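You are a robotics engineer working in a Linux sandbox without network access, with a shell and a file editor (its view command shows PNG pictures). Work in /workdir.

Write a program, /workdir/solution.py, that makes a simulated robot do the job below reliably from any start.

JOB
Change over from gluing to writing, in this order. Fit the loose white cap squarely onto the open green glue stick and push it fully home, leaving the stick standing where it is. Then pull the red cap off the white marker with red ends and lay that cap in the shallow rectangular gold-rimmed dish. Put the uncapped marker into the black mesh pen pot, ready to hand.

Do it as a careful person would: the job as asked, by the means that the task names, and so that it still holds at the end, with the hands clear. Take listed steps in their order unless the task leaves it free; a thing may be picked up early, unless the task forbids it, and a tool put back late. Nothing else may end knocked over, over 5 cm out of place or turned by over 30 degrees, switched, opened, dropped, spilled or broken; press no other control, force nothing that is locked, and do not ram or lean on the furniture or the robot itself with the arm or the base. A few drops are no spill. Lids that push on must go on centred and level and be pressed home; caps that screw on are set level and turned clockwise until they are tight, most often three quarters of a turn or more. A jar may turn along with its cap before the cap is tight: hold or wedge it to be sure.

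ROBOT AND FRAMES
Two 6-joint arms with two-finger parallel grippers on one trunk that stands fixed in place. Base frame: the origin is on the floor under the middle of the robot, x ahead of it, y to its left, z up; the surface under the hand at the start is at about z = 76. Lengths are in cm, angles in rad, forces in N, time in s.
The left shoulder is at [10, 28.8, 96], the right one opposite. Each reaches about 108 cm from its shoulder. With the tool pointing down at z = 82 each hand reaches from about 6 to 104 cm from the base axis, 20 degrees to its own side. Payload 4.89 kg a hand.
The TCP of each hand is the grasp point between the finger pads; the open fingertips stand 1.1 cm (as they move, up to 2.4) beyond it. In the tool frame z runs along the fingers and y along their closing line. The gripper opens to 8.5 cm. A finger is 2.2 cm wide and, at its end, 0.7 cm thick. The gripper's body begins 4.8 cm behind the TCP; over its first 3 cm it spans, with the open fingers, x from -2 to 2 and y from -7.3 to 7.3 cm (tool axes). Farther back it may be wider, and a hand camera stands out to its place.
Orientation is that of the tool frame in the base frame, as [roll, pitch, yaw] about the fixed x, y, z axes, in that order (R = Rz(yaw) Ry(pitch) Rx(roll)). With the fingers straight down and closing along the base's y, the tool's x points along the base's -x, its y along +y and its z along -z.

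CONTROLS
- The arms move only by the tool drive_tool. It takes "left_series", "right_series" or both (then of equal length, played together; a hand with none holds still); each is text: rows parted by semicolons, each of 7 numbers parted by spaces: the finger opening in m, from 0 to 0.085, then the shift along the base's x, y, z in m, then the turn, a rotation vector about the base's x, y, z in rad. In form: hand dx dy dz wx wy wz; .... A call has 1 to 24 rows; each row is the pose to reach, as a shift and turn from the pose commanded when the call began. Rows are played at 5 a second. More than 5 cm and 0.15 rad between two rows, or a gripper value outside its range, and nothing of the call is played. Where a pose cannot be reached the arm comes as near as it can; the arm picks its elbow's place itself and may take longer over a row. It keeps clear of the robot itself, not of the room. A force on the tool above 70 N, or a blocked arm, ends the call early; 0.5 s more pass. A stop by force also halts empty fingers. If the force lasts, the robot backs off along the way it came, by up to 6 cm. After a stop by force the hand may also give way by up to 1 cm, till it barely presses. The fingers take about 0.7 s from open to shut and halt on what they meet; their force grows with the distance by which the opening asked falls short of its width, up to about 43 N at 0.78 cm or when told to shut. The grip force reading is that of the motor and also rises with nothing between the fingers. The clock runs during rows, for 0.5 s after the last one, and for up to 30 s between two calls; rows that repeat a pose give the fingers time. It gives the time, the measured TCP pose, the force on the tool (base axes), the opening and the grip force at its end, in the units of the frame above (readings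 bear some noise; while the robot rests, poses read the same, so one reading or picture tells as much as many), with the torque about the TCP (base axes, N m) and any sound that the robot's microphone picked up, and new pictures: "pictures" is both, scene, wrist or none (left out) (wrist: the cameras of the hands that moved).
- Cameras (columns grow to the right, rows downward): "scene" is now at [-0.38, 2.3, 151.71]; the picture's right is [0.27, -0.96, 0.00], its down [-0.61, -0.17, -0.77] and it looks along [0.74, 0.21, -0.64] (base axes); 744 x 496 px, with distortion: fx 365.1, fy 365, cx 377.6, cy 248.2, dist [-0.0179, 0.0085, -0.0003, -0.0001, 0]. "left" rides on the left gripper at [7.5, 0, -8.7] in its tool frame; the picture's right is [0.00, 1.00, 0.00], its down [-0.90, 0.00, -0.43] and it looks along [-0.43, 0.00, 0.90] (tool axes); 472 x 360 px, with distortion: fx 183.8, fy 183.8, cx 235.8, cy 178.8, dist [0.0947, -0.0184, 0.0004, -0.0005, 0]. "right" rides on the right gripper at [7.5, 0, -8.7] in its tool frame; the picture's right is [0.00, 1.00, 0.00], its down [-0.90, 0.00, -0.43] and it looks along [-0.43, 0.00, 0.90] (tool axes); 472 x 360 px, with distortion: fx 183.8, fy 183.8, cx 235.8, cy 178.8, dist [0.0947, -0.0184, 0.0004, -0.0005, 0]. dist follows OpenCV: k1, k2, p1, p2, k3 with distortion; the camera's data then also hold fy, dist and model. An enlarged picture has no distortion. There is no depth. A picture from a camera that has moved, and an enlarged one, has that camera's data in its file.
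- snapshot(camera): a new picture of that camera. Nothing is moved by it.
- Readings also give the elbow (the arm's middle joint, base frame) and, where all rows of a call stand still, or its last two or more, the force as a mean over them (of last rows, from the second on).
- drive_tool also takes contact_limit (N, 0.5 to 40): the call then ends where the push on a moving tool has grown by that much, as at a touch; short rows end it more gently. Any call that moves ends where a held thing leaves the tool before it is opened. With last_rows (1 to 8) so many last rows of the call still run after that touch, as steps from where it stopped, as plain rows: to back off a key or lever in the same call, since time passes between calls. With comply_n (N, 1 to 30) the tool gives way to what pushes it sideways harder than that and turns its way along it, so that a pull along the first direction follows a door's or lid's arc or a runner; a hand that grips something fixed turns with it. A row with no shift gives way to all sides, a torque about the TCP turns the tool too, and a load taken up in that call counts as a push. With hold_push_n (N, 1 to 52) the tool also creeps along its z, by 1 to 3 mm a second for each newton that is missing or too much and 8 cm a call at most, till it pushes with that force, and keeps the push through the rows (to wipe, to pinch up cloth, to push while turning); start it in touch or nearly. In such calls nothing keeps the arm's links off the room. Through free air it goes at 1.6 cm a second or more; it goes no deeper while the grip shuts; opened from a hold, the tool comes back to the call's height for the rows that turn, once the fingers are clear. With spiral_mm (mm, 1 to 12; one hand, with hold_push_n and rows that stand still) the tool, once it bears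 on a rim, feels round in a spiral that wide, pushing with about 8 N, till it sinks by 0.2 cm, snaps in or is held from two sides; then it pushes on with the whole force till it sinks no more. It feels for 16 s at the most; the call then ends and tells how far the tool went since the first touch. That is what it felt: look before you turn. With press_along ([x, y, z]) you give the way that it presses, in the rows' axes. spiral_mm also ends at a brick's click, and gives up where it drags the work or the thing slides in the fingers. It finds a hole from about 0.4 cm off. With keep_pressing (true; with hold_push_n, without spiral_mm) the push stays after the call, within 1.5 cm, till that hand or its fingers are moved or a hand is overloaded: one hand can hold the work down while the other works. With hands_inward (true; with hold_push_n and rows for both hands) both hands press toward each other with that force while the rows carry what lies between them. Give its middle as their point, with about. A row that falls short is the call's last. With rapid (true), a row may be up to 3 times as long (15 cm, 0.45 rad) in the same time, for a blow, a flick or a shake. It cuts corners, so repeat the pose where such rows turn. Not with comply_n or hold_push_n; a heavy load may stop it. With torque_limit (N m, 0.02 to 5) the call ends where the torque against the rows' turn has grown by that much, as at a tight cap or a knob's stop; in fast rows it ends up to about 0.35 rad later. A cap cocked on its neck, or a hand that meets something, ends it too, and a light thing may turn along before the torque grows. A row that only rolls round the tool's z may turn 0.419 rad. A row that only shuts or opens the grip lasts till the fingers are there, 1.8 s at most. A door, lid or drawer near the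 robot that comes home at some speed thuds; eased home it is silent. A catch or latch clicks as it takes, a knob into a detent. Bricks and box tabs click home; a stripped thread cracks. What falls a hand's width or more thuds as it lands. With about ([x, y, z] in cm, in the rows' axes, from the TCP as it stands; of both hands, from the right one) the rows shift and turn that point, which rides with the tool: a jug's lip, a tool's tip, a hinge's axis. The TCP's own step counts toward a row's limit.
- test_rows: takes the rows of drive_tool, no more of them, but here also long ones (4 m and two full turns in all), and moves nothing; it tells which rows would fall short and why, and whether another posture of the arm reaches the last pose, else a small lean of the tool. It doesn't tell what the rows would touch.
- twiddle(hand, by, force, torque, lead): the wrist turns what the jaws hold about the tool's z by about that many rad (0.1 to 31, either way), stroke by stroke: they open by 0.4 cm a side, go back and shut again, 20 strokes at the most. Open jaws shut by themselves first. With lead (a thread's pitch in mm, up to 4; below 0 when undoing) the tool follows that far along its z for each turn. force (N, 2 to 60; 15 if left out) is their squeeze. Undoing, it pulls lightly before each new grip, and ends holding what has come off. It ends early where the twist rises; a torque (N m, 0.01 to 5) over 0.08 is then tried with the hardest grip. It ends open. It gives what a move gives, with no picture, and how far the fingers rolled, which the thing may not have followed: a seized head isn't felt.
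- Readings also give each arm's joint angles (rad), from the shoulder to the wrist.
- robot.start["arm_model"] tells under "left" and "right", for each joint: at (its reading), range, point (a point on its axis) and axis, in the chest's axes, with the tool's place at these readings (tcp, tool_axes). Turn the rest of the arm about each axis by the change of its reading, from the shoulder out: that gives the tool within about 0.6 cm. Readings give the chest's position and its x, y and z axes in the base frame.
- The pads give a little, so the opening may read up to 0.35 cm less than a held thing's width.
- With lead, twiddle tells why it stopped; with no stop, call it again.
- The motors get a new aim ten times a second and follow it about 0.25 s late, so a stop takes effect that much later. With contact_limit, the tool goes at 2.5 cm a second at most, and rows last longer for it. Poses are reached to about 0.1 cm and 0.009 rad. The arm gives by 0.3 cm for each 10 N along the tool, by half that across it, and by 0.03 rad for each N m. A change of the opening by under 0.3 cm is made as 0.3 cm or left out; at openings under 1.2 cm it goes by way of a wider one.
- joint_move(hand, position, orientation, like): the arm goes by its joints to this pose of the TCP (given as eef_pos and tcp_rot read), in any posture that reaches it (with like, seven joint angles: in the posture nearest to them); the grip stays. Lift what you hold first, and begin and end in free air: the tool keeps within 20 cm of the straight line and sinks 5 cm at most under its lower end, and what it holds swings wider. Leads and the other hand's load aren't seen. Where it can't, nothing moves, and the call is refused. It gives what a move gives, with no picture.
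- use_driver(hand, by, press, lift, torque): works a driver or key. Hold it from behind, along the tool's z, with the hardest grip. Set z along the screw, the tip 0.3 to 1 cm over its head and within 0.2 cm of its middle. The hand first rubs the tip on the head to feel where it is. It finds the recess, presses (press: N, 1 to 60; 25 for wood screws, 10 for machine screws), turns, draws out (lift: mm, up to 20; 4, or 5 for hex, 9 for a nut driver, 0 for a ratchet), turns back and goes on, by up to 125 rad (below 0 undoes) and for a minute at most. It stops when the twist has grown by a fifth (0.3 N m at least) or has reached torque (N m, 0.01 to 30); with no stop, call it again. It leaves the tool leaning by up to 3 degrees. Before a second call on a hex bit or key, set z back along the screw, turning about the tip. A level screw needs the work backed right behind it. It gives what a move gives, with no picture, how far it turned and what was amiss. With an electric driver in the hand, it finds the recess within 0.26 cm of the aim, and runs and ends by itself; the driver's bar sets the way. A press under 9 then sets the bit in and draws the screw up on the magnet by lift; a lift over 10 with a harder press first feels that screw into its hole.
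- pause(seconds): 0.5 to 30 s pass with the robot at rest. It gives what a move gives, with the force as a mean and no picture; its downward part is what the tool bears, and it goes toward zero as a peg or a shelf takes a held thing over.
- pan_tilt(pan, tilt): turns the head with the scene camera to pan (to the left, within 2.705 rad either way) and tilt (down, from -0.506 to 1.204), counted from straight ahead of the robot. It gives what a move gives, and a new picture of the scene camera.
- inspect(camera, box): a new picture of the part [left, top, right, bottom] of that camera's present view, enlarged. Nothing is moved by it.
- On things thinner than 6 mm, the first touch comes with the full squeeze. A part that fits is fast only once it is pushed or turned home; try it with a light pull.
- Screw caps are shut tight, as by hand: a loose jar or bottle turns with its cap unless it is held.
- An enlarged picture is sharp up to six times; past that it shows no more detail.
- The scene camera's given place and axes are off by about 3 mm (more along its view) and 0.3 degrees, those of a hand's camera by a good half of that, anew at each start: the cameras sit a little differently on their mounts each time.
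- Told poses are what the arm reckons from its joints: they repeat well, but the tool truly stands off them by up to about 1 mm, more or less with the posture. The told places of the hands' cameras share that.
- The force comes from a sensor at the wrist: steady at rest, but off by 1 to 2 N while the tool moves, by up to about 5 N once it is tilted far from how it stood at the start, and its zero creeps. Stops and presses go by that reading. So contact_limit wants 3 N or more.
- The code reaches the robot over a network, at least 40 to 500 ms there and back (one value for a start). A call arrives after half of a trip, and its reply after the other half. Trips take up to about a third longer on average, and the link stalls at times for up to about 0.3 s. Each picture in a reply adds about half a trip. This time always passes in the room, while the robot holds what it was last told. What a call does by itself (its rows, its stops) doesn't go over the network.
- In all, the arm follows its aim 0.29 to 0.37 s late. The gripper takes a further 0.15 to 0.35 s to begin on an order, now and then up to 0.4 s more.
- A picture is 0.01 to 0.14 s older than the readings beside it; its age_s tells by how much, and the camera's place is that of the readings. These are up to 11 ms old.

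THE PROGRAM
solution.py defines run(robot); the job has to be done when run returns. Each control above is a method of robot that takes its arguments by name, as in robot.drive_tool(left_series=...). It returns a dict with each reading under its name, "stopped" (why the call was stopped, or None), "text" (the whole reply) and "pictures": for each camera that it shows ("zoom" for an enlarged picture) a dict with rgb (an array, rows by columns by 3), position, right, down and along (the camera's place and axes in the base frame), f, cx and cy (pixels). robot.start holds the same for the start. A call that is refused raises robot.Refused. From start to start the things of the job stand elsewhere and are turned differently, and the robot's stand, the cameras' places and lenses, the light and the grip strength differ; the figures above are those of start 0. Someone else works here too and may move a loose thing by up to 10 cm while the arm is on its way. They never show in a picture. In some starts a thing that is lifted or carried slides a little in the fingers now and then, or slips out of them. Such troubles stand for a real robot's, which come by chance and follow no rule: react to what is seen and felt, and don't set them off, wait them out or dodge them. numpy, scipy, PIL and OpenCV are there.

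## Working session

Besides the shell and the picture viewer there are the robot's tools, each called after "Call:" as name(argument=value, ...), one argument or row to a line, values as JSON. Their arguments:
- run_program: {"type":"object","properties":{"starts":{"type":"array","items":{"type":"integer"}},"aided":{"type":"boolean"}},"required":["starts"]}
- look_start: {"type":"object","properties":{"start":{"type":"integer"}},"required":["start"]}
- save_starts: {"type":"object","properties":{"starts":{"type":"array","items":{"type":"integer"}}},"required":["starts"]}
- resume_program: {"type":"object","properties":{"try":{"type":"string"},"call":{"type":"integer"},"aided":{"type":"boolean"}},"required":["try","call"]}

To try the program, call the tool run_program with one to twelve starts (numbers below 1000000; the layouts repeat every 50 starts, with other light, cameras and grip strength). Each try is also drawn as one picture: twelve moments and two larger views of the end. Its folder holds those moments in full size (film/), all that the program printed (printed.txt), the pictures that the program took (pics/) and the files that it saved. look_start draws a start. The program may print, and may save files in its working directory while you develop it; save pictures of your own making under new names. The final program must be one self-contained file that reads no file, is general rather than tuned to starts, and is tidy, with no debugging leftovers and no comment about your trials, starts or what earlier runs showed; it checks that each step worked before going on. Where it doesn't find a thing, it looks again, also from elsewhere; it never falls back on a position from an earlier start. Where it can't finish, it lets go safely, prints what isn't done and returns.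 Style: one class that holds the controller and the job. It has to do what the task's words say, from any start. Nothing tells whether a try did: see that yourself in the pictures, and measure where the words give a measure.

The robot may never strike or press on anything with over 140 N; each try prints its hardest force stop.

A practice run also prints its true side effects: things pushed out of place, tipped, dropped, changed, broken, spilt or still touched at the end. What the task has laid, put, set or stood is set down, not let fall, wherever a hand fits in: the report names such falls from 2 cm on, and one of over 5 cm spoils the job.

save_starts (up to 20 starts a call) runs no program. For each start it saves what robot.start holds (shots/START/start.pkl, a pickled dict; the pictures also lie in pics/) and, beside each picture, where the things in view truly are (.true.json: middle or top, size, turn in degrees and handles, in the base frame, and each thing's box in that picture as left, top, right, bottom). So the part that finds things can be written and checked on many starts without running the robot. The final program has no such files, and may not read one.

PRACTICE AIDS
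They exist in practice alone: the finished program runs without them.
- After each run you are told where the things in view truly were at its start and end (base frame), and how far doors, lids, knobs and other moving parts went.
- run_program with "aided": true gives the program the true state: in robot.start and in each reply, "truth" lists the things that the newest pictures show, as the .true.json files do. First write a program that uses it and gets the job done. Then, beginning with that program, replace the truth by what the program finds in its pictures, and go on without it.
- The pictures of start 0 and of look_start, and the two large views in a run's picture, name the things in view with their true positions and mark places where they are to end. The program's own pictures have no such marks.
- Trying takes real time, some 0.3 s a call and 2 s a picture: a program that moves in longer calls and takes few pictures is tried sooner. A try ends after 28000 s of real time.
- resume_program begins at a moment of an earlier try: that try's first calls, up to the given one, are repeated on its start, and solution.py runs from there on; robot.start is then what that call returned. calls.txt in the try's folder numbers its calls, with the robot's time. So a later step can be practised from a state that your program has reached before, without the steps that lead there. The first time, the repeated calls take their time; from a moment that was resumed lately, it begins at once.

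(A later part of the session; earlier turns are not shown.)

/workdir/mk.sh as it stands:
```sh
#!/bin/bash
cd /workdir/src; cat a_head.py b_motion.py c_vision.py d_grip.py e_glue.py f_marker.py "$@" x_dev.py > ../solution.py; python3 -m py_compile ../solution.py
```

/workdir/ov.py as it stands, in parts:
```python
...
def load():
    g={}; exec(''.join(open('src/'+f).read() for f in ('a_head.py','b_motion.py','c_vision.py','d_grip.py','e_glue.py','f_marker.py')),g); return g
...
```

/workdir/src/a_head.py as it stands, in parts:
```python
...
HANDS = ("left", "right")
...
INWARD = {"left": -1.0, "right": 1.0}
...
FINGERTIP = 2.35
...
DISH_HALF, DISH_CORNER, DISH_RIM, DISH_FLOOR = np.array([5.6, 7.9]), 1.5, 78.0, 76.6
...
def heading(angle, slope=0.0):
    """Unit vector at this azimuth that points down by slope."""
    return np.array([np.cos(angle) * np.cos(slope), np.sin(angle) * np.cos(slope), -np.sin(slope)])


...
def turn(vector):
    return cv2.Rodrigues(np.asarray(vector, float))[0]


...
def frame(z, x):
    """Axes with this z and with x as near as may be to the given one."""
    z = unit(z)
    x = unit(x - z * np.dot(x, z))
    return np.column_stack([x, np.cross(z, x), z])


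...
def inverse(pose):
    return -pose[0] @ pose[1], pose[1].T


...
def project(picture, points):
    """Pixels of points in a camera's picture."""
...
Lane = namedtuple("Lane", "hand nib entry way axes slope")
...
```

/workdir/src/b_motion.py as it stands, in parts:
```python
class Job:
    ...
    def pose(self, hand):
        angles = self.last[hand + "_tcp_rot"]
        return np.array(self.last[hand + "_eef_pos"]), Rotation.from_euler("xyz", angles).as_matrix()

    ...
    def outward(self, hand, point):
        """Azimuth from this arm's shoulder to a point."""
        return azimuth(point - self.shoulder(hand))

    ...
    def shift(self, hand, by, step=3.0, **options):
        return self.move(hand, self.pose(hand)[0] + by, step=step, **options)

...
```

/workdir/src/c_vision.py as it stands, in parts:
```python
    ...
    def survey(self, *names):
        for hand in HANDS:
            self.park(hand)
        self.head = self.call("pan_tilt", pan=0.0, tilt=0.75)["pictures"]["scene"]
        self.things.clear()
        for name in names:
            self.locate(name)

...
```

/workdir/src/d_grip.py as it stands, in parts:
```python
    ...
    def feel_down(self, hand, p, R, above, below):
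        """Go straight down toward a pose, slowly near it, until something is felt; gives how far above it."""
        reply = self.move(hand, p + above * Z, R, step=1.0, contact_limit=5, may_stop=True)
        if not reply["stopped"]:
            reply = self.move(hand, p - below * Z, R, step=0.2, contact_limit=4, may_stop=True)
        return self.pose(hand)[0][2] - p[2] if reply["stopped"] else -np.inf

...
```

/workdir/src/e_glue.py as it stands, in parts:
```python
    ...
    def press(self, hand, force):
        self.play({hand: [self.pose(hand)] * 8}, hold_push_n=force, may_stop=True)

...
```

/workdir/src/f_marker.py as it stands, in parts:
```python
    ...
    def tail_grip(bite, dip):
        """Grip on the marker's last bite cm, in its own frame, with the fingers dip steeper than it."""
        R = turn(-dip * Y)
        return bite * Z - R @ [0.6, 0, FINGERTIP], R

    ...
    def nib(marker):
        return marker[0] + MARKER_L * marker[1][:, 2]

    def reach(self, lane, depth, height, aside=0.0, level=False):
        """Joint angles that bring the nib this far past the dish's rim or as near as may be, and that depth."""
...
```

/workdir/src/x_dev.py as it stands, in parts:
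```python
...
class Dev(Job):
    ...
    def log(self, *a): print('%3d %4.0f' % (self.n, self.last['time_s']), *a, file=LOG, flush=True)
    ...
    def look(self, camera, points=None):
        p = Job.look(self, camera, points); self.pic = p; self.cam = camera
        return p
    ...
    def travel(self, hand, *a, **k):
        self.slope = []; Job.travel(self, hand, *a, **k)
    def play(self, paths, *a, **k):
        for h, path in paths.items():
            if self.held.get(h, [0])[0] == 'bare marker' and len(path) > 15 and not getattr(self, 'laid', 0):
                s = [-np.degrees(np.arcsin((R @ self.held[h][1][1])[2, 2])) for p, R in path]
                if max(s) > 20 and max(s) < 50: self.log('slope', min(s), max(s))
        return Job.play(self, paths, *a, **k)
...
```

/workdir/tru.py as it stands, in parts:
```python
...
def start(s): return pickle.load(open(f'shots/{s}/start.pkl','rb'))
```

```bash
cd /workdir && grep -nE "pot|TROUBLE" runs/042_start37/log.txt | cut -c1-190; echo; grep -E "dish" runs/042_start34/log.txt runs/042_start35/log.txt | grep measure | cut -c1-190 | head -30; echo; sed -n 1,45p runs/042_start33/log.txt | cut -c1-200
```

```text
3:  9    9 measure pot scene q 0.24 s 4 z [0. 0. 1.] REJECT [ -0.82 -54.44   0.  ] tilt 0
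4: 10    9 measure pot scene q 0.59 s 84 z [0. 0. 1.]  [ 0.01 -0.16  0.  ] tilt 0
17: 33   54 measure pot scene q 0.23 s 4 z [0. 0. 1.] REJECT [ -0.85 -54.49   0.  ] tilt 0
18: 34   54 measure pot scene q 0.59 s 84 z [0. 0. 1.]  [ 0.01 -0.16  0.  ] tilt 0
22: 43   72 measure pot right q 0.67 s 82 z [0. 0. 1.]  [-0.18  0.    0.  ] tilt 0
52: 93  174 TROUBLE the bare marker slipped out of the fingers
54:103  187 measure pot scene q 0.28 s 4 z [0. 0. 1.] REJECT [ -0.88 -54.45   0.  ] tilt 0
55:104  187 measure pot scene q 0.34 s -4 z [0. 0. 1.] REJECT [-28.46 -52.84   0.  ] tilt 0
56:105  187 measure pot scene q -0.03 s -1 z [0. 0. 1.] REJECT [21.56 42.1   0.  ] tilt 0
57:106  187 measure pot scene q -0.11 s -4 z [0. 0. 1.] REJECT [31.86 34.15  0.  ] tilt 0
58:109  194 measure pot left q 0.51 s 2 z [0. 0. 1.] REJECT [-18.95  48.79   0.  ] tilt 0
59:110  194 measure pot left q 0.53 s 4 z [0. 0. 1.] REJECT [31.27 80.13  0.  ] tilt 0
60:111  194 measure pot left q 0.36 s 36 z [0. 0. 1.] REJECT [-0.12 -0.05  0.  ] tilt 0
61:112  194 measure pot left q 0.09 s 8 z [0. 0. 1.] REJECT [-19.07  27.94   0.  ] tilt 0
62:115  198 measure pot left q 0.06 s 17 z [0. 0. 1.] REJECT [ 37.89 -13.72   0.  ] tilt 0
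63:116  198 measure pot left q 0.37 s 31 z [0. 0. 1.] REJECT [21.09 42.4   0.  ] tilt 0
64:117  198 measure pot left q -0.04 s -6 z [0. 0. 1.] REJECT [30.79 34.04  0.  ] tilt 0
65:118  198 measure pot left q 0.03 s 16 z [0. 0. 1.] REJECT [ 37.21 -12.21   0.  ] tilt 0
66:122  210 measure pot right q 0.52 s 36 z [0. 0. 1.] REJECT [-0.1   0.06  0.  ] tilt 0
67:123  210 measure pot right q 0.35 s 4 z [0. 0. 1.] REJECT [27.51 37.32  0.  ] tilt 0
68:124  210 measure pot right q -0.36 s -11 z [0. 0. 1.] REJECT [ 17.74 -30.85   0.  ] tilt 0
69:125  210 measure pot right q 0.33 s 4 z [0. 0. 1.] REJECT [27.64 37.52  0.  ] tilt 0
70:128  215 measure pot right q 0.25 s -13 z [0. 0. 1.] REJECT [30.26 -4.11  0.  ] tilt 0
71:129  215 measure pot right q 0.49 s 7 z [0. 0. 1.] REJECT [-19.16 -23.94   0.  ] tilt 0
72:130  215 measure pot right q 0.27 s -14 z [0. 0. 1.] REJECT [31.21 -3.83  0.  ] tilt 0
73:131  215 measure pot right q 0.08 s 54 z [0. 0. 1.] REJECT [0.2 0.3 0. ] tilt 0
74:134  220 measure pot right q 0.36 s -11 z [0. 0. 1.] REJECT [20.69 40.17  0.  ] tilt 0
75:135  220 measure pot right q 0.31 s 13 z [0. 0. 1.] REJECT [-26.46  10.89   0.  ] tilt 0
76:136  220 measure pot right q 0.34 s 0 z [0. 0. 1.] REJECT [20.96 42.56  0.  ] tilt 0
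77:137  220 measure pot right q -0.21 s 11 z [0. 0. 1.] REJECT [-11.21  72.02   0.  ] tilt 0
78:137  220 TROUBLE the pot is not to be seen
80:146  232 measure pot scene q 0.21 s 3 z [0. 0. 1.] REJECT [ -0.76 -54.47   0.  ] tilt 0
81:147  232 measure pot scene q 0.33 s -5 z [0. 0. 1.] REJECT [-26.62 -53.89   0.  ] tilt 0
82:148  232 measure pot scene q -0.03 s 1 z [0. 0. 1.] REJECT [21.59 42.26  0.  ] tilt 0
83:149  232 measure pot scene q -0.11 s -3 z [0. 0. 1.] REJECT [31.72 34.24  0.  ] tilt 0
84:152  239 measure pot left q 0.49 s 3 z [0. 0. 1.] REJECT [-18.99  49.18   0.  ] tilt 0
85:153  239 measure pot left q 0.54 s 4 z [0. 0. 1.] REJECT [31.25 80.15  0.  ] tilt 0
86:154  239 measure pot left q 0.41 s 36 z [0. 0. 1.] REJECT [-0.12 -0.06  0.  ] tilt 0
87:155  239 measure pot left q -0.03 s 8 z [0. 0. 1.] REJECT [-19.14  29.05   0.  ] tilt 0
88:158  244 measure pot left q 0.05 s 15 z [0. 0. 1.] REJECT [ 38.33 -13.86   0.  ] tilt 0
89:159  244 measure pot left q 0.37 s 31 z [0. 0. 1.] REJECT [21.15 42.48  0.  ] tilt 0
90:160  244 measure pot left q 0.11 s -7 z [0. 0. 1.] REJECT [32.24 35.98  0.  ] tilt 0
91:161  244 measure pot left q 0.02 s 15 z [0. 0. 1.] REJECT [36.11 -9.15  0.  ] tilt 0
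92:165  256 measure pot right q 0.57 s 34 z [0. 0. 1.] REJECT [ 0.12 -0.25  0.  ] tilt 0
93:166  256 measure pot right q 0.32 s 4 z [0. 0. 1.] REJECT [28.43 37.17  0.  ] tilt 0
94:167  256 measure pot right q -0.33 s -11 z [0. 0. 1.] REJECT [ 17.42 -30.84   0.  ] tilt 0
95:168  256 measure pot right q 0.14 s 5 z [0. 0. 1.] REJECT [26.32 33.34  0.  ] tilt 0
96:171  260 measure pot right q 0.32 s -13 z [0. 0. 1.] REJECT [29.6  -3.31  0.  ] tilt 0
97:172  260 measure pot right q 0.33 s -13 z [0. 0. 1.] REJECT [29.79 -3.21  0.  ] tilt 0
98:173  260 measure pot right q 0.08 s 55 z [0. 0. 1.]  [0.18 0.31 0.  ] tilt 0
99:176  271 measure pot right q 0.33 s 83 z [0. 0. 1.]  [-0.19  0.02  0.  ] tilt 0
100:177  271 in pot 0.0290

runs/042_start34/log.txt: 35   55 measure dish scene q 0.50 s 23 z [0. 0. 1.] REJECT [-11.6    9.98   0.  ] tilt 0
runs/042_start34/log.txt: 36   55 measure dish scene q 0.49 s 34 z [0. 0. 1.] REJECT [-9.52  0.03  0.  ] tilt 0
runs/042_start34/log.txt: 37   55 measure dish scene q 0.47 s 16 z [0. 0. 1.] REJECT [-14.95   6.1    0.  ] tilt 0
runs/042_start34/log.txt: 38   55 measure dish scene q 0.71 s 150 z [0. 0. 1.]  [1.74 0.03 0.  ] tilt 0
runs/042_start34/log.txt: 49   85 measure dish left q 0.76 s 158 z [0. 0. 1.]  [0.17 0.11 0.  ] tilt 0
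runs/042_start34/log.txt: 83  155 measure dish left q 0.67 s 137 z [0. 0. 1.]  [0.24 0.09 0.  ] tilt 0
runs/042_start34/log.txt: 85  159 measure dish left q 0.61 s 148 z [0. 0. 1.]  [0.26 0.08 0.  ] tilt 0
runs/042_start34/log.txt: 92  169 measure dish left q 0.60 s 155 z [0. 0. 1.]  [0.2 0.1 0. ] tilt 0
runs/042_start34/log.txt: 95  172 measure dish left q 0.59 s 148 z [0. 0. 1.]  [0.04 0.07 0.  ] tilt 0
runs/042_start34/log.txt:102  195 measure dish left q 0.58 s 157 z [0. 0. 1.]  [0.23 0.12 0.  ] tilt 0
runs/042_start34/log.txt:105  198 measure dish left q 0.60 s 151 z [0. 0. 1.]  [0.19 0.08 0.  ] tilt 0
runs/042_start35/log.txt: 35   54 measure dish scene q 0.50 s 15 z [0. 0. 1.] REJECT [-13.01  10.27   0.  ] tilt 0
runs/042_start35/log.txt: 36   54 measure dish scene q 0.57 s -5 z [0. 0. 1.] REJECT [25.91  5.56  0.  ] tilt 0
runs/042_start35/log.txt: 37   54 measure dish scene q 0.75 s 151 z [0. 0. 1.]  [0.19 0.06 0.  ] tilt 0
runs/042_start35/log.txt: 48   82 measure dish left q 0.85 s 159 z [0. 0. 1.]  [ 0.42 -0.1   0.  ] tilt 0
runs/042_start35/log.txt: 80  145 measure dish right q 0.65 s 125 z [0. 0. 1.]  [0.39 0.16 0.  ] tilt 0
runs/042_start35/log.txt: 82  149 measure dish right q 0.63 s 146 z [0. 0. 1.]  [0.29 0.18 0.  ] tilt 0
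runs/042_start35/log.txt: 90  162 measure dish right q 0.60 s 152 z [0. 0. 1.]  [0.31 0.23 0.  ] tilt 0
runs/042_start35/log.txt: 93  166 measure dish right q 0.60 s 150 z [0. 0. 1.]  [0.36 0.18 0.  ] tilt 0

  5    9 measure stick scene q 0.88 s 105 z [0. 0. 1.]  [ 0.45 -0.14  0.05] tilt 0
  7    9 measure marker scene q 0.85 s 145 z [0.04 1.   0.  ]  [ 0.59 -0.17 -0.05] tilt 89
  9    9 measure pot scene q 0.62 s 82 z [0. 0. 1.]  [ 0.39 -0.27  0.  ] tilt 0
 11    9 measure lid scene q 0.96 s 32 z [0. 0. 1.]  notruth
 13   19 measure lid left q 0.98 s 41 z [0. 0. 1.]  [0.18 0.01 0.05] tilt 0
 16   30 take left lid w 2.56 F 26.4 [ 0.09 -0.09 -0.05] tilt 0
 19   34 hold left lid moved 0.10 q 0.85 s 7 err [-0.01 -0.12 -0.1 ] tilt 0
 19   34 aim 0.87 0.00 lid [-0.01 -0.12 -0.1 ] tilt 0 stick [ 0.16 -0.01  0.05] tilt 0 off [ -0.33   0.22 -12.55]
 21   36 hold left lid moved 0.03 q 0.85 s 7 err [ 0.   -0.12 -0.1 ] tilt 0
 21   36 aim 0.88 0.00 lid [ 0.   -0.12 -0.1 ] tilt 0 stick [ 0.19 -0.02  0.05] tilt 0 off [ -0.02   0.   -12.65]
 23   41     stopped in row 8 (left hand): the force on the tool changed by as much as was asked; the c
 23   41 touch 1.40 [-0.5, 0.1, -0.2]
 26   44 hold left lid moved 0.02 q 0.82 s 5 err [ 0.06 -0.11 -0.08] tilt 0
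 26   44 aim 0.86 0.00 lid [ 0.06 -0.11 -0.08] tilt 0 stick [ 0.19 -0.01  0.05] tilt 0 off [  0.03  -0.   -12.57]
 28   49     stopped in row 9 (left hand): the force on the tool changed by as much as was asked; the c
 28   49 touch 1.39 [0.5, -0.5, -0.5]
 31   53 hold left lid moved 0.04 q 0.86 s 7 err [ 0.09 -0.08 -0.1 ] tilt 0
 31   53 aim 0.85 0.00 lid [ 0.09 -0.08 -0.1 ] tilt 0 stick [0.18 0.02 0.05] tilt 0 off [ -0.02  -0.1  -12.65]
 33   60     stopped in row 16 (left hand): the force on the tool changed by as much as was asked; the 
 33   60 touch 0.06 [-0.3, -0.6, 1.1]
 34   62      heard: snap
 34   62 pushed -0.12 [-2.7, 0.2, 23.5] [61.2, 5.9, 84.0] [61.2, 5.9, 80.1]
 37   66 measure capped stick left q 0.95 s 89 z [0. 0. 1.]  [0.13 0.03 0.05] tilt 0
 41   72 measure capped stick scene q 0.81 s 75 z [0. 0. 1.]  [ 0.42 -0.08  0.05] tilt 0
 43   72 measure pot scene q 0.62 s 83 z [0. 0. 1.]  [ 0.39 -0.27  0.  ] tilt 0
 45   72 measure dish scene q 0.72 s 151 z [0. 0. 1.]  [ 1.16 -0.4   0.  ] tilt 0
 47   72 measure marker scene q 0.83 s 125 z [0.04 1.   0.  ]  [ 0.58 -0.17 -0.05] tilt 89
 49   80 measure capped stick left q 0.92 s 80 z [0. 0. 1.]  [0.08 0.09 0.05] tilt 0
 52   90 measure pot right q 0.64 s 83 z [0. 0. 1.]  [-0.11 -0.09  0.  ] tilt 0
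 56  102 measure dish left q 0.74 s 158 z [0. 0. 1.]  [ 0.22 -0.25  0.  ] tilt 0
 56  102 hold (np.float64(1.7152651680854436), 'right', 0.6, 0.45)
 60  112 measure marker left q 0.86 s 121 z [0.02 1.   0.  ]  [ 0.23 -0.07 -0.05] tilt 89
 63  121 take left marker w 1.41 F 26.6 [ 0.06 -0.07 -0.05] tilt 90
 65  124 hold left marker moved 0.00 q 0.97 (-0.15 0.00) [-4.99 -0.    1.8 ] ang 90.4 err [-0.02 -0.07  0.03] tilt 90
 65  124 meeting [56. -6. 93.] [ 0.7   0.72 -0.  ]
 67  126 hold left marker moved 0.00 q 0.97 (-0.15 0.05) [-4.99 -0.    1.8 ] ang 90.4 err [ 0.01 -0.04  0.01] tilt 89
 71  137 take right marker w 1.41 F 27.2 [ 0.04 -0.03  0.01] tilt 89
 72  137 hold right marker moved 0.00 q 1.00 (-0.20 0.20) [0.32 0.   1.75] ang 25.7 err [ 0.04 -0.03  0.01] tilt 89
 74  139 hold right marker moved 0.00 q 0.97 (-0.20 0.25) [0.32 0.   1.75] ang 25.7 err [ 0.02 -0.1  -0.03] tilt 89
 76  142 take left marker w 1.84 F 27.2 [-0.11  0.03 -0.03] tilt 89
 77  144      heard: pop
 79  146 gap after told 1.10 true 1.07 w 1.81 1.41
 83  155 hover 90
 86  162 hold right bare marker moved 0.00 q 0.97 (-0.20 0.15) [0.32 0.   1.75] ang 25.7 err [-0.02 -0.07  0.01] tilt 90
 87  162 nose 3.03
```

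```bash
cd /workdir && python3 ov.py 3 560 042_start37:10,111,122,131,173,176; ls runs/042_start37/pics | head -80 | tr '\n' ' '
```

```text
042_start37 10 pot [ 0.01 -0.16  0.  ]
042_start37 111 pot [-0.12 -0.05  0.  ]
042_start37 122 pot [-0.1   0.06  0.  ]
042_start37 131 pot [0.2 0.3 0. ]
042_start37 173 pot [0.18 0.31 0.  ]
042_start37 176 pot [-0.19  0.02  0.  ]
000_left.json 000_left.png 000_right.json 000_right.png 000_scene.json 000_scene.png 004_scene.json 004_scene.png 005_scene.json 005_scene.png 006_zoom.json 006_zoom.png 007_scene.json 007_scene.png 008_zoom.json 008_zoom.png 009_scene.json 009_scene.png 010_zoom.json 010_zoom.png 011_zoom.json 011_zoom.png 012_scene.json 012_scene.png 013_zoom.json 013_zoom.png 016_zoom.json 016_zoom.png 017_zoom.json 017_zoom.png 025_zoom.json 025_zoom.png 033_zoom.json 033_zoom.png 035_scene.json 035_scene.png 036_scene.json 036_scene.png 037_zoom.json 037_zoom.png 038_scene.json 038_scene.png 039_zoom.json 039_zoom.png 040_zoom.json 040_zoom.png 041_scene.json 041_scene.png 042_zoom.json 042_zoom.png 043_scene.json 043_scene.png 044_zoom.json 044_zoom.png 047_zoom.json 047_zoom.png 051_zoom.json 051_zoom.png 056_zoom.json 056_zoom.png 062_zoom.json 062_zoom.png 068_zoom.json 068_zoom.png 071_zoom.json 071_zoom.png 077_zoom.json 077_zoom.png 079_zoom.json 079_zoom.png 085_zoom.json 085_zoom.png 095_zoom.json 095_zoom.png 096_zoom.json 096_zoom.png 097_zoom.json 097_zoom.png 099_zoom.json 099_zoom.png 
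```

View /workdir/v/m.png

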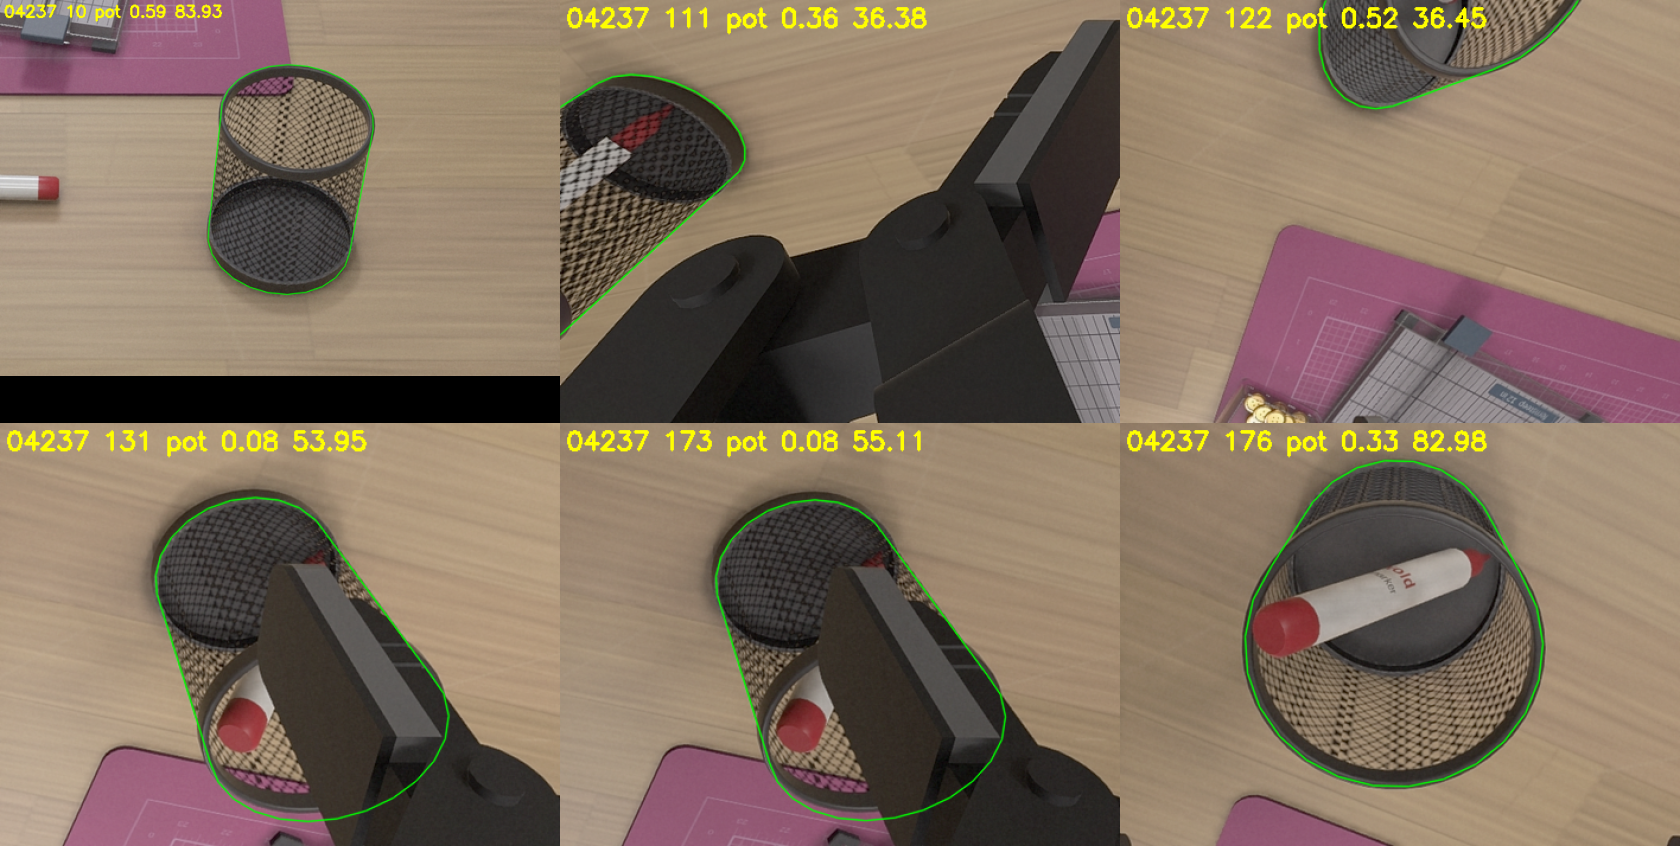

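```bash
cd /workdir && cat > t38.py <<'E'
# rank of the true pot / dish among scene candidates, over the saved head snapshots of dev runs
import glob,json,sys,time
from ov import *
def snaps(run):
    calls=open(f'runs/{run}/calls.txt').read().split('\n')
    return calls
print(open('runs/042_start37/calls.txt').read()[:1500])
print(open('runs/042_start37/pics/009_scene.json').read())
E
python3 t38.py; grep -h -B3 "slipped" runs/04[12]*/log.txt runs/039*/log.txt | cut -c1-170
```

```text
1 3.5 s drive_tool
2 7.6 s drive_tool
3 8.8 s pan_tilt
4 9.0 s snapshot
5 9.4 s inspect
6 9.8 s snapshot
7 10.3 s inspect
8 10.7 s snapshot
9 11.4 s inspect
10 11.8 s inspect
11 12.2 s snapshot
12 13.3 s inspect
13 19.5 s drive_tool
14 19.7 s inspect
15 20.0 s inspect
16 23.4 s drive_tool
17 29.2 s drive_tool
18 30.8 s drive_tool
19 33.2 s drive_tool
20 34.9 s drive_tool
21 35.0 s inspect
22 37.7 s drive_tool
23 41.5 s drive_tool
24 43.9 s drive_tool
25 46.0 s drive_tool
26 48.0 s drive_tool
27 48.1 s inspect
28 52.7 s drive_tool
29 53.9 s pan_tilt
30 54.1 s snapshot
31 54.5 s inspect
32 54.9 s snapshot
33 55.5 s inspect
34 55.9 s inspect
35 56.2 s snapshot
36 56.6 s inspect
37 57.0 s snapshot
38 57.5 s inspect
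39 62.2 s drive_tool
40 62.4 s inspect
41 67.0 s drive_tool
42 71.6 s drive_tool
43 71.8 s inspect
44 76.6 s drive_tool
45 81.3 s drive_tool
46 84.3 s drive_tool
47 84.5 s inspect
48 89.3 s drive_tool
49 93.3 s drive_tool
50 95.2 s drive_tool
51 95.3 s inspect
52 97.0 s drive_tool
53 102.8 s drive_tool
54 104.4 s drive_tool
55 106.8 s drive_tool
56 107.0 s inspect
57 109.5 s drive_tool
58 109.7 s inspect
59 114.4 s drive_tool
60 116.8 s drive_tool
61 118.9 s drive_tool
62 120.5 s drive_tool
63 120.6 s inspect
64 122.1 s drive_tool
65 122.3 s inspect
66 124.2 s drive_tool
67 125.8 s drive_tool
68 127.8 s drive_tool
69 129.2 s drive_tool
70 129.4 s inspect
71 130.9 s drive_tool
72 132.9 s drive_tool
73 137.6 s drive_tool
74 139.2 s drive_tool
75 145.0 s drive_tool
76 146
{"position": [-0.32, -0.0, 151.18], "right": [0.0002, -1.0, 0.0], "down": [-0.683, -0.0001, -0.7304], "along": [0.7304, 0.0001, -0.683], "f": 393.3, "cx": 377.6, "cy": 248.2, "fy": 393.2, "dist": [-0.0179, 0.0085, -0.0003, -0.0001, 0], "model": "radial", "age_s": 0.041}
 92  187 lip [121.25  10.65  76.86] 1.0826721345604398
 92  187 inset 2.86 [123.03  10.21  77.3 ]
 94  196     stopped in row 6 (left hand): the held thing left the tool; the commanded pose is now the  heard: thud
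 94  196 TROUBLE the bare marker slipped out of the fingers
--
 50  100 measure marker right q 0.85 s 128 z [0.02 1.   0.  ]  [ 0.2   0.09 -0.05] tilt 89
 53  110 take right marker w 1.37 F 33.8 [-0.02  0.09 -0.05] tilt 89
 54  112     stopped in row 7 (right hand): the held thing left the tool; the commanded pose is now the
 54  112 TROUBLE the marker slipped out of the fingers
--
 50  101 measure marker left q 0.83 s 116 z [0.02 1.   0.  ]  [-0.03 -0.06 -0.05] tilt 89
 53  110 take left marker w 1.36 F 28.6 [-0.01 -0.06 -0.05] tilt 89
 54  112     stopped in row 8 (left hand): the held thing left the tool; the commanded pose is now the  heard: thud, thud
 54  112 TROUBLE the marker slipped out of the fingers
--
122  244 hold right bare marker moved 0.00 q 0.85 (-0.10 0.05) [-0.    0.    0.65] ang 19.9 err [-0.09 -0.05  0.21] tilt 172
123  244 measure pot right q 0.68 s 80 z [0. 0. 1.]  [ 0.11 -0.08  0.  ] tilt 0
125  250     stopped in row 11 (right hand): the held thing left the tool; the commanded pose is now th
125  250 TROUBLE the bare marker slipped out of the fingers
--
 92  166 lip [120.67 -10.54  77.14] 0.3532886486647193
 92  166 inset 2.16 [122.49 -10.23  77.55]
 93  174     stopped in row 19 (right hand): the held thing left the tool; the commanded pose is now th heard: thud
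 93  174 TROUBLE the bare marker slipped out of the fingers
--
169  322 measure bare marker right q 0.66 s 100 z [ 0.81 -0.58  0.  ]  [ 1.12 -0.89  0.  ] tilt 90
172  331 take right bare marker w 1.35 F 39.4 [ 1.17 -0.83 -0.  ] tilt 90
174  337     stopped in row 17 (right hand): the held thing left the tool; the commanded pose is now th heard: thud
174  337 TROUBLE the bare marker slipped out of the fingers
--
209  415 take right bare marker w 1.39 F 40.2 [ 0.06  0.03 -0.04] tilt 91
210  415 hold right bare marker moved 0.00 q 0.97 (-0.05 -0.05) [ 0.01 -0.    0.96] ang 22.7 err [ 0.06  0.03 -0.04] tilt 91
215  430     stopped in row 21 (right hand): the held thing left the tool; the commanded pose is now th heard: thud
215  430 TROUBLE the bare marker slipped out of the fingers
--
 98  187 lip [120.79  11.26  77.73] 0.6391558262023098
 98  187 inset 2.48 [122.64  10.87  77.7 ]
 99  194     stopped in row 22 (left hand): the held thing left the tool; the commanded pose is now the heard: thud
 99  194 TROUBLE the bare marker slipped out of the fingers
```

```bash
cd /workdir && ls shots | tr '\n' ' '; echo; cat > t39.py <<'E'
import glob,json,sys,time
from ov import *
class Rb: pass
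def mk(s):
    st=pickle.load(open(f'shots/{s}/start.pkl','rb')); r=Rb(); r.start=st; j=Job(r); j.log=lambda *a:None
    T={}
    for f in glob.glob(f'shots/{s}/pics/*.true.json')+glob.glob(f'shots/{s}/*.true.json'):
        d=json.load(open(f)); d=d['things'] if isinstance(d,dict) else d
        for t in d: T[t['name']]=t
    return j,T
if __name__=='__main__':
  for s in sorted(map(int,__import__('os').listdir('shots'))):
    j,T=mk(s); d=T.get('gold-rimmed dish')
    if d is None: print(s,'no dish'); continue
    yaw=np.radians((d['yaw']+45)%90-45)
    j.things={'dish':(np.array([*d['centre'][:2],DISH_RIM]),turn(yaw*Z))}
    out=[]
    for hand in HANDS:
        centre, axes = j.things["dish"]
        entry = centre + axes[:, :2] @ (np.sign([-axes[0, 0], -INWARD[hand] * axes[1, 1]]) * (DISH_HALF - [0, 2.2]))
        b=j.outward(hand,entry); best=[]
        for dip,slope in((0.35,0.2),(0.45,0.2),(0.0,0.14)):
            m=inverse(j.tail_grip(0.6,dip)); way=m[1][:,2]
            z=heading(b,slope+np.arcsin(way[0])); R=turn(-0.15*INWARD[hand]*z)@frame(z,Z)
            lane=Lane(hand,j.nib(m),entry,heading(b),R,slope)
            best.append(j.reach(lane,6,78.9 if dip else 81)[1])
        out.append(np.array(best))
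    print(s,d['centre'],d['yaw'],*out)
E
python3 t39.py
```

```text
0 1 10 11 12 13 14 15 16 17 18 19 2 20 21 22 23 24 25 26 27 28 29 3 30 31 32 33 34 35 36 37 38 39 4 5 6 7 8 9 
0 [115.8, 0.7, 77.1] -90.0 [6 6 6] [6 6 6]
1 [125.8, 0.7, 77.1] -90.0 [ 2.04  1.68 -0.11] [ 1.62  1.25 -0.53]
2 [120.8, 5.7, 77.1] -90.0 [6 6 6] [4.67 4.32 2.51]
3 [115.8, 0.7, 77.1] -90.0 [6 6 6] [6 6 6]
4 [120.8, 5.7, 77.1] -90.0 [6 6 6] [4.67 4.32 2.53]
5 [118.9, 4.0, 77.1] 91.0 [6 6 6] [6.   6.   4.83]
6 [125.8, -4.3, 77.1] -90.0 [ 0.45  0.1  -1.69] [3.06 2.7  0.9 ]
7 [120.8, 5.7, 77.1] -90.0 [6 6 6] [4.65 4.3  2.51]
8 [125.5, -5.4, 77.1] -90.0 [ 0.38  0.01 -1.78] [3.64 3.29 1.5 ]
9 [120.8, 5.7, 77.1] -90.0 [6 6 6] [4.67 4.3  2.51]
10 [125.8, 0.7, 77.1] -90.0 [ 2.03  1.68 -0.11] [ 1.61  1.25 -0.53]
11 [130.4, -4.9, 77.1] -88.0 [-3.98 -4.33 -6.11] [-1.38 -1.73 -3.52]
12 [125.8, -4.3, 77.1] -90.0 [ 0.45  0.1  -1.69] [3.06 2.69 0.9 ]
13 [125.8, -4.3, 77.1] -90.0 [ 0.46  0.11 -1.68] [3.07 2.7  0.92]
14 [125.8, 5.7, 77.1] -90.0 [3.42 3.07 1.28] [-0.02 -0.39 -2.17]
15 [120.8, 0.7, 77.1] -90.0 [6.   6.   4.67] [6.   6.   4.21]
16 [120.8, 0.7, 77.1] -90.0 [6.   6.   4.67] [6.   6.   4.23]
17 [125.8, 0.7, 77.1] -90.0 [ 2.03  1.68 -0.12] [ 1.61  1.25 -0.53]
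18 [120.8, 0.7, 77.1] -90.0 [6.   6.   4.67] [6.   6.   4.23]
19 [125.8, 0.7, 77.1] -90.0 [ 2.03  1.66 -0.12] [ 1.61  1.24 -0.55]
20 [125.8, -4.3, 77.1] -90.0 [ 0.45  0.1  -1.69] [3.06 2.69 0.9 ]
21 [125.8, 5.7, 77.1] -90.0 [3.42 3.07 1.28] [-0.04 -0.39 -2.17]
22 [125.8, 0.7, 77.1] -90.0 [ 2.03  1.68 -0.11] [ 1.61  1.25 -0.53]
23 [120.8, -4.3, 77.1] -90.0 [5.17 4.81 3.03] [6.   6.   5.74]
24 [115.8, 0.7, 77.1] -90.0 [6 6 6] [6 6 6]
25 [120.8, -4.3, 77.1] -90.0 [5.15 4.78 3.01] [6.   6.   5.72]
26 [130.2, 1.9, 77.1] 91.0 [-1.76 -2.13 -3.92] [-3.01 -3.38 -5.16]
27 [120.8, 0.7, 77.1] -90.0 [6.   6.   4.64] [6.   5.99 4.2 ]
28 [125.8, -4.3, 77.1] -90.0 [ 0.45  0.08 -1.71] [3.04 2.69 0.9 ]
29 [120.8, 0.7, 77.1] -90.0 [6.   6.   4.65] [6.   6.   4.21]
30 [125.8, 0.7, 77.1] -90.0 [ 2.03  1.68 -0.11] [ 1.61  1.25 -0.53]
31 [120.8, 5.7, 77.1] -90.0 [6 6 6] [4.67 4.3  2.51]
32 [120.8, 5.7, 77.1] -90.0 [6 6 6] [4.65 4.3  2.5 ]
33 [125.8, -4.3, 77.1] -90.0 [ 0.45  0.1  -1.69] [3.06 2.7  0.92]
34 [125.8, 0.7, 77.1] -90.0 [ 2.03  1.68 -0.11] [ 1.61  1.25 -0.53]
35 [115.8, 0.7, 77.1] -90.0 [6 6 6] [6 6 6]
36 [120.8, 0.7, 77.1] -90.0 [6.   6.   4.67] [6.   6.   4.23]
37 [125.8, -4.3, 77.1] -90.0 [ 0.46  0.11 -1.68] [3.07 2.72 0.93]
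38 [120.8, -4.3, 77.1] -90.0 [5.15 4.8  3.01] [6.   6.   5.72]
39 [125.8, 0.7, 77.1] -90.0 [ 2.04  1.69 -0.09] [ 1.62  1.27 -0.52]
```

```bash
cd /workdir && python3 - <<'E'
from t39 import *
for s in (11,26,0,5):
    j,T=mk(s); print(s)
    for n,t in T.items(): print('  ',n,t.get('centre'),t.get('size'),t.get('yaw'),t.get('tilt'))
E
ls shots/11 shots/11/pics
```

```text
11
   glue stick [74.7, 22.6, 80.1] [2.5, 2.5, 8.3] 98.0 0
   red marker [70.1, 9.1, 76.8] [1.4, 1.4, 12.2] 0.0 89
   gold-rimmed dish [130.4, -4.9, 77.1] [15.8, 11.2, 1.8] -88.0 0
   pen pot [82.4, -26.3, 80.9] [8.0, 8.0, 9.8] 125.0 0
   glue stick cap [72.0, 27.0, 77.3] [2.7, 2.6, 2.7] -90.0 0
   red marker cap [70.2, 14.4, 76.8] [1.7, 1.9, 3.7] 0.0 89
26
   glue stick [66.0, 9.7, 80.1] [2.5, 2.5, 8.3] -79.0 0
   red marker [70.1, 9.1, 76.8] [1.4, 1.4, 12.2] 0.0 89
   gold-rimmed dish [130.2, 1.9, 77.1] [15.8, 11.2, 1.8] 91.0 0
   pen pot [58.8, -25.2, 80.9] [8.0, 8.0, 9.8] 169.0 0
   glue stick cap [72.0, 27.0, 77.3] [2.7, 2.6, 2.7] -90.0 0
   red marker cap [70.2, 14.4, 76.8] [1.7, 1.9, 3.7] 0.0 89
0
   glue stick [52.3, 33.2, 80.1] [2.5, 2.5, 8.3] -137.0 0
   red marker [60.1, 9.1, 76.8] [1.4, 1.4, 12.2] 0.0 89
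   gold-rimmed dish [115.8, 0.7, 77.1] [15.8, 11.2, 1.8] -90.0 0
   pen pot [73.7, -23.0, 80.9] [8.0, 8.0, 9.8] 25.0 0
   glue stick cap [62.0, 27.0, 77.3] [2.7, 2.6, 2.7] -90.0 0
5
   glue stick [45.3, 34.3, 80.1] [2.5, 2.5, 8.3] -155.0 0
   red marker [60.1, 14.1, 76.8] [1.4, 1.4, 12.2] 0.0 89
   gold-rimmed dish [118.9, 4.0, 77.1] [15.8, 11.2, 1.8] 91.0 0
   pen pot [56.5, -22.0, 80.9] [8.0, 8.0, 9.8] -151.0 0
   glue stick cap [62.0, 32.0, 77.3] [2.7, 2.6, 2.7] -90.0 0
shots/11:
pics
start.pkl

shots/11/pics:
000_left.json
000_left.png
000_left.true.json
000_right.json
000_right.png
000_right.true.json
000_scene.json
000_scene.png
000_scene.true.json
```

View /workdir/runs/042_start33/pics/004_scene.png

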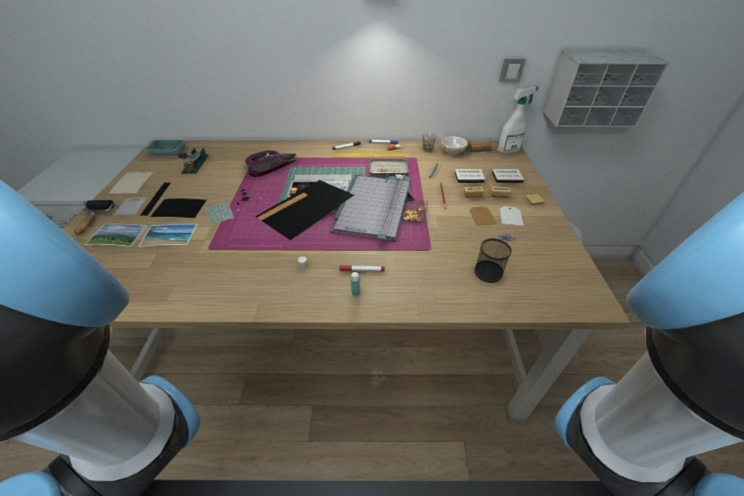

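View /workdir/shots/11/pics/000_scene.png

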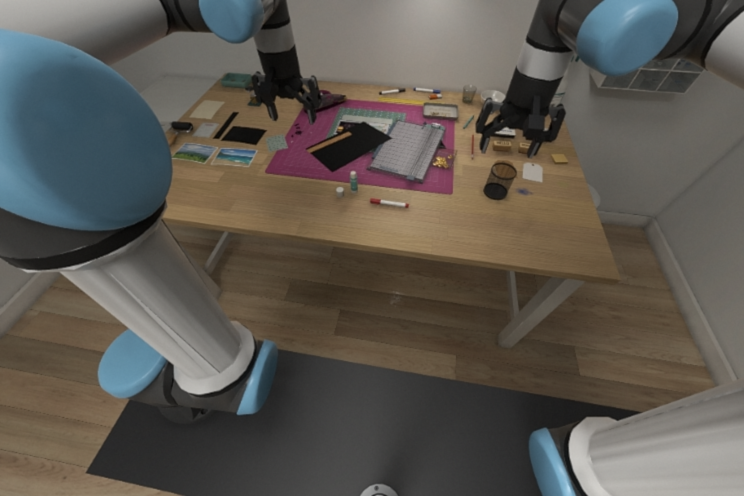

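```bash
cd /workdir && python3 - <<'E'
from t39 import *
from scipy.optimize import least_squares
j,T=mk(11); pic=j.head
def un(u,z=76.2): return least_squares(lambda p: project(pic,np.array([*p,z]))[0]-u,[80,0]).x
for u in ((265,175),(453,192),(453,104),(315,99),(370,178),(472,158),(472,134)): print(u,un(u))
E
cat > src/t_ex.py <<'E'

    def run(self):
        self.survey("stick", "marker", "pot", "lid", "dish")
        self.log(self.T.get('gold-rimmed dish'))
        p, R = np.array([87.0, 12.0, 76.2 + FINGERTIP]), frame(-Z, -X)
        self.opening['left'] = 0
        self.travel('left', p + 10 * Z, R)
        self.log(self.feel_down('left', p, R, 1.5, 0.8))
        for force in (20, 40):
            self.press('left', force)
            p, R = self.pose('left')
            self.play({'left': [(p - 0.15 * k * X, R) for k in range(1, 11)]}, hold_push_n=force, may_stop=True)
            self.log(self.pose('left')[0], self.last['left_wrist_force'], self.last['text'][-300:])
            self.look('scene'); self.log(self.T.get('gold-rimmed dish'))
        self.shift('left', 8 * Z)
E
./mk.sh t_ex.py
```

```text
(265, 175) [77.16 56.42]
(453, 192) [ 79.52 -11.96]
(453, 104) [138.91 -10.88]
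(315, 99) [132.62  53.85]
(370, 178) [81.86 17.99]
(472, 158) [ 99.81 -18.88]
(472, 134) [116.02 -19.18]
```

```bash
cd /workdir && sed -i 's/87.0, 12.0/82.5, 12.0/' src/t_ex.py && ./mk.sh t_ex.py
```

```text
(no output)
```

Call:
run_program(
  starts=[11],
  aided=true,
)

```text
start 11: the program ran to its end; ended at 46 s after 23 calls; force stops 0; side effects: none; picture: runs/043_start11/film.png
truly, at the start (base frame, cm): glue stick middle [74.7, 22.6, 80.1], turned 98.0 degrees; red marker middle [70.1, 9.1, 76.8], turned 0.0 degrees; gold-rimmed dish middle [130.4, -4.9, 77.1], turned -88.0 degrees; pen pot middle [82.4, -26.3, 80.9], turned 125.0 degrees; glue stick cap middle [72.0, 27.0, 77.3], turned -90.0 degrees; red marker cap middle [70.2, 14.4, 76.8], turned 0.0 degrees
truly, at the end (base frame, cm): glue stick middle [74.7, 22.6, 80.1], turned 98.0 degrees; red marker middle [70.1, 9.1, 76.8], turned 0.0 degrees; gold-rimmed dish middle [130.4, -4.9, 77.1], turned -88.0 degrees; pen pot middle [82.4, -26.3, 80.9], turned 125.0 degrees; red marker cap middle [70.2, 14.4, 76.8], turned 0.0 degrees; glue stick cap middle [72.0, 27.0, 77.3], turned -90.0 degrees; gold button middle [93.5, -4.8, 76.8], turned -90.0 degrees; trimmer rail middle [99.3, 0.8, 77.8], turned to -0.0 degrees (shut 0.0, open 100.0); paper trimmer middle [101.8, 6.4, 77.4], turned -102.0 degrees; gold button middle [93.9, -5.9, 77.1], turned 46.0 degrees; gold button middle [93.5, -6.9, 77.4], turned 97.0 degrees; gold button middle [96.2, -6.5, 77.1], turned 80.0 degrees; swing-out ruler middle [105.0, 16.5, 77.2], turned to 0.0 degrees (shut 0.0, open 90.0); clear charm box middle [96.5, -7.8, 77.6], turned -102.0 degrees; big sheet of black cardstock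 middle [100.2, 30.2, 76.6], its own corners [[94.8, 47.1, 76.4], [82.6, 32.7, 76.3], [105.6, 13.4, 77.7], [117.8, 27.7, 76.5]], 100% lying open; gold button middle [98.6, -10.2, 76.8], turned 29.0 degrees
truly, parts that move: trimmer rail turns from 0 (shut) to 100 (open) degrees: -0 at the start, -0 to -0 on the way, -0 at the end; swing-out ruler turns from 0 (shut) to 90 (open) degrees: 0 at the start, 0 to 0 on the way, 0 at the end
```

```bash
cd /workdir && cut -c1-420 runs/043_start11/log.txt | tail -22
```

```text
  7    9 measure marker scene q 0.82 s 137 z [0.04 1.   0.  ]  [ 0.02 -0.33 -0.05] tilt 89
  9    9 measure pot scene q 0.44 s 82 z [0. 0. 1.]  [-0.09 -0.22  0.  ] tilt 0
 11    9 measure lid scene q 0.96 s 33 z [0. 0. 1.]  notruth
 13    9 measure dish scene q 0.84 s 125 z [0. 0. 1.]  [-0.28 -0.28  0.  ] tilt 0
 13    9 {'name': 'gold-rimmed dish', 'centre': [130.4, -4.9, 77.1], 'size': [15.8, 11.2, 1.8], 'yaw': -88.0, 'tilt': 0, 'foot_top_z': [76.2, 78.0]}
 16   32     stopped in row 11 (left hand): the force on the tool changed by as much as was asked; the 
 16   32 0.10000000000000853
 18   37 [81.51 12.08 78.64] [10.3, 0.0, 19.3] les: [-1.03, -0.316, 0.0, 1.892, 1.576, 1.571, -1.031]
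right_elbow: [-0.19, -30.28, 136.41]
left joints allow a turn about the tool's z of: [3.142, -2.793]
chest position: [-0.01, -0.02, 95.98]
chest axes: [[1.0, 0.0, 0.0003], [0.0, 1.0, 0.0001], [-0.0003, -0.0001, 1.0]]
head pan, tilt: [0.0, 0.749]
 19   37 {'name': 'gold-rimmed dish', 'centre': [130.4, -4.9, 77.1], 'size': [15.8, 11.2, 1.8], 'yaw': -88.0, 'tilt': 0, 'foot_top_z': [76.2, 78.0]}
 21   43 [80.5  12.03 78.64] [18.4, 0.3, 37.8] gles: [-1.03, -0.316, 0.0, 1.892, 1.576, 1.571, -1.031]
right_elbow: [-0.19, -30.28, 136.41]
left joints allow a turn about the tool's z of: [3.142, -2.793]
chest position: [-0.04, -0.01, 96.0]
chest axes: [[1.0, 0.0, 0.0006], [0.0, 1.0, 0.0001], [-0.0006, -0.0001, 1.0]]
head pan, tilt: [0.0, 0.749]
 22   43 {'name': 'gold-rimmed dish', 'centre': [130.4, -4.9, 77.1], 'size': [15.8, 11.2, 1.8], 'yaw': -88.0, 'tilt': 0, 'foot_top_z': [76.2, 78.0]}
 23   46 cpu 5
```

```bash
cd /workdir && python3 - <<'E'
import pickle,glob,collections
c=collections.Counter(); ex={}
for f in sorted(glob.glob('runs/04*/rec.pkl')):
    for r in pickle.load(open(f,'rb')):
        for n,t in r['T'].items(): c[n]+=1; ex[n]=(f[5:16],t.get('centre'),t.get('size'))
for n,k in c.most_common(): print(k,n,ex[n])
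E
```

```text
1191 glue stick ('043_start11', [74.7, 22.6, 80.1], [2.5, 2.5, 8.3])
1191 red marker ('043_start11', [70.1, 9.1, 76.8], [1.4, 1.4, 12.2])
1191 gold-rimmed dish ('043_start11', [130.4, -4.9, 77.1], [15.8, 11.2, 1.8])
1191 pen pot ('043_start11', [82.4, -26.3, 80.9], [8.0, 8.0, 9.8])
762 gold button ('042_start38', [88.6, -12.0, 77.4], [1.9, 1.9, 0.3])
661 clear charm box ('042_start38', [91.5, -12.9, 77.6], [7.6, 10.0, 2.8])
650 trimmer rail ('042_start38', [94.3, -4.2, 77.8], None)
542 paper trimmer ('042_start38', [96.8, 1.3, 77.4], [22.0, 36.3, 2.3])
537 red marker cap ('042_start38', [117.8, -9.6, 77.4], [1.7, 1.9, 3.7])
452 glue stick cap ('042_start38', [59.8, 6.1, 84.0], [2.7, 2.6, 2.7])
441 black offcut ('042_start38', [100.6, -8.1, 76.6], None)
313 swing-out ruler ('042_start38', [100.0, 11.4, 77.2], None)
279 width stop ('042_start38', [112.3, -3.6, 78.0], None)
278 camper card ('042_start38', [109.6, -8.3, 76.6], None)
263 card with little trees ('042_start38', [110.4, -7.8, 76.5], None)
237 brown chipboard tag ('042_start38', [91.0, -36.0, 76.1], [7.0, 10.0, 0.2])
207 pink craft mat ('042_start38', [102.0, 18.1, 76.1], [69.5, 57.1, 0.2])
206 pencil ('042_start38', [103.0, -24.0, 76.4], [17.2, 0.8, 0.8])
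179 white chipboard tag ('042_start38', [91.0, -46.0, 76.1], [7.0, 10.0, 0.2])
167 big sheet of black cardstock ('042_start38', [95.2, 25.2, 76.6], None)
164 peach striped card ('042_start38', [110.2, -6.9, 76.3], None)
136 hello stamp ('042_start38', [103.0, -35.0, 77.5], [6.6, 3.0, 3.0])
110 dotted scrapbook page ('042_start38', [107.5, 20.4, 76.3], None)
99 black-edged photo panel ('042_start38', [107.0, 22.3, 76.4], None)
82 orange wheel-print strip ('042_start38', [95.6, 33.5, 76.5], None)
81 memories stamp ('042_start38', [103.0, -45.0, 77.5], [6.6, 3.0, 3.0])
56 crepe glue eraser ('042_start38', [100.0, -57.0, 76.5], [5.0, 5.0, 1.1])
43 gold aeroplane ('042_start38', [119.1, -2.2, 76.8], [3.2, 3.0, 0.3])
31 gold diamond charm ('042_start38', [118.1, -6.2, 76.8], [1.3, 1.2, 0.3])
29 pale marbled strip ('042_start36', [114.6, 26.6, 76.4], None)
28 ball-tipped scoring stylus ('042_start38', [121.0, -22.9, 76.4], [0.9, 1.0, 12.9])
18 fern card ('042_start38', [91.8, 54.9, 76.3], None)
16 open glitter star ('042_start37', [112.5, 13.1, 76.5], [2.7, 2.6, 0.2])
15 blue ink pad lid ('042_start38', [114.9, -36.0, 77.6], None)
14 red ink pad lid ('042_start38', [114.9, -51.0, 77.6], None)
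11 black compass die-cut ('042_start31', [100.2, 58.3, 76.3], [3.1, 3.1, 0.1])
8 blue ink pad ('041_start25', [115.0, -36.0, 76.7], [10.4, 7.4, 1.4])
6 red ink pad ('042_start38', [115.0, -51.0, 76.7], [10.4, 7.4, 1.4])
6 beach snapshot ('041_start23', [80.5, 68.0, 76.2], None)
```

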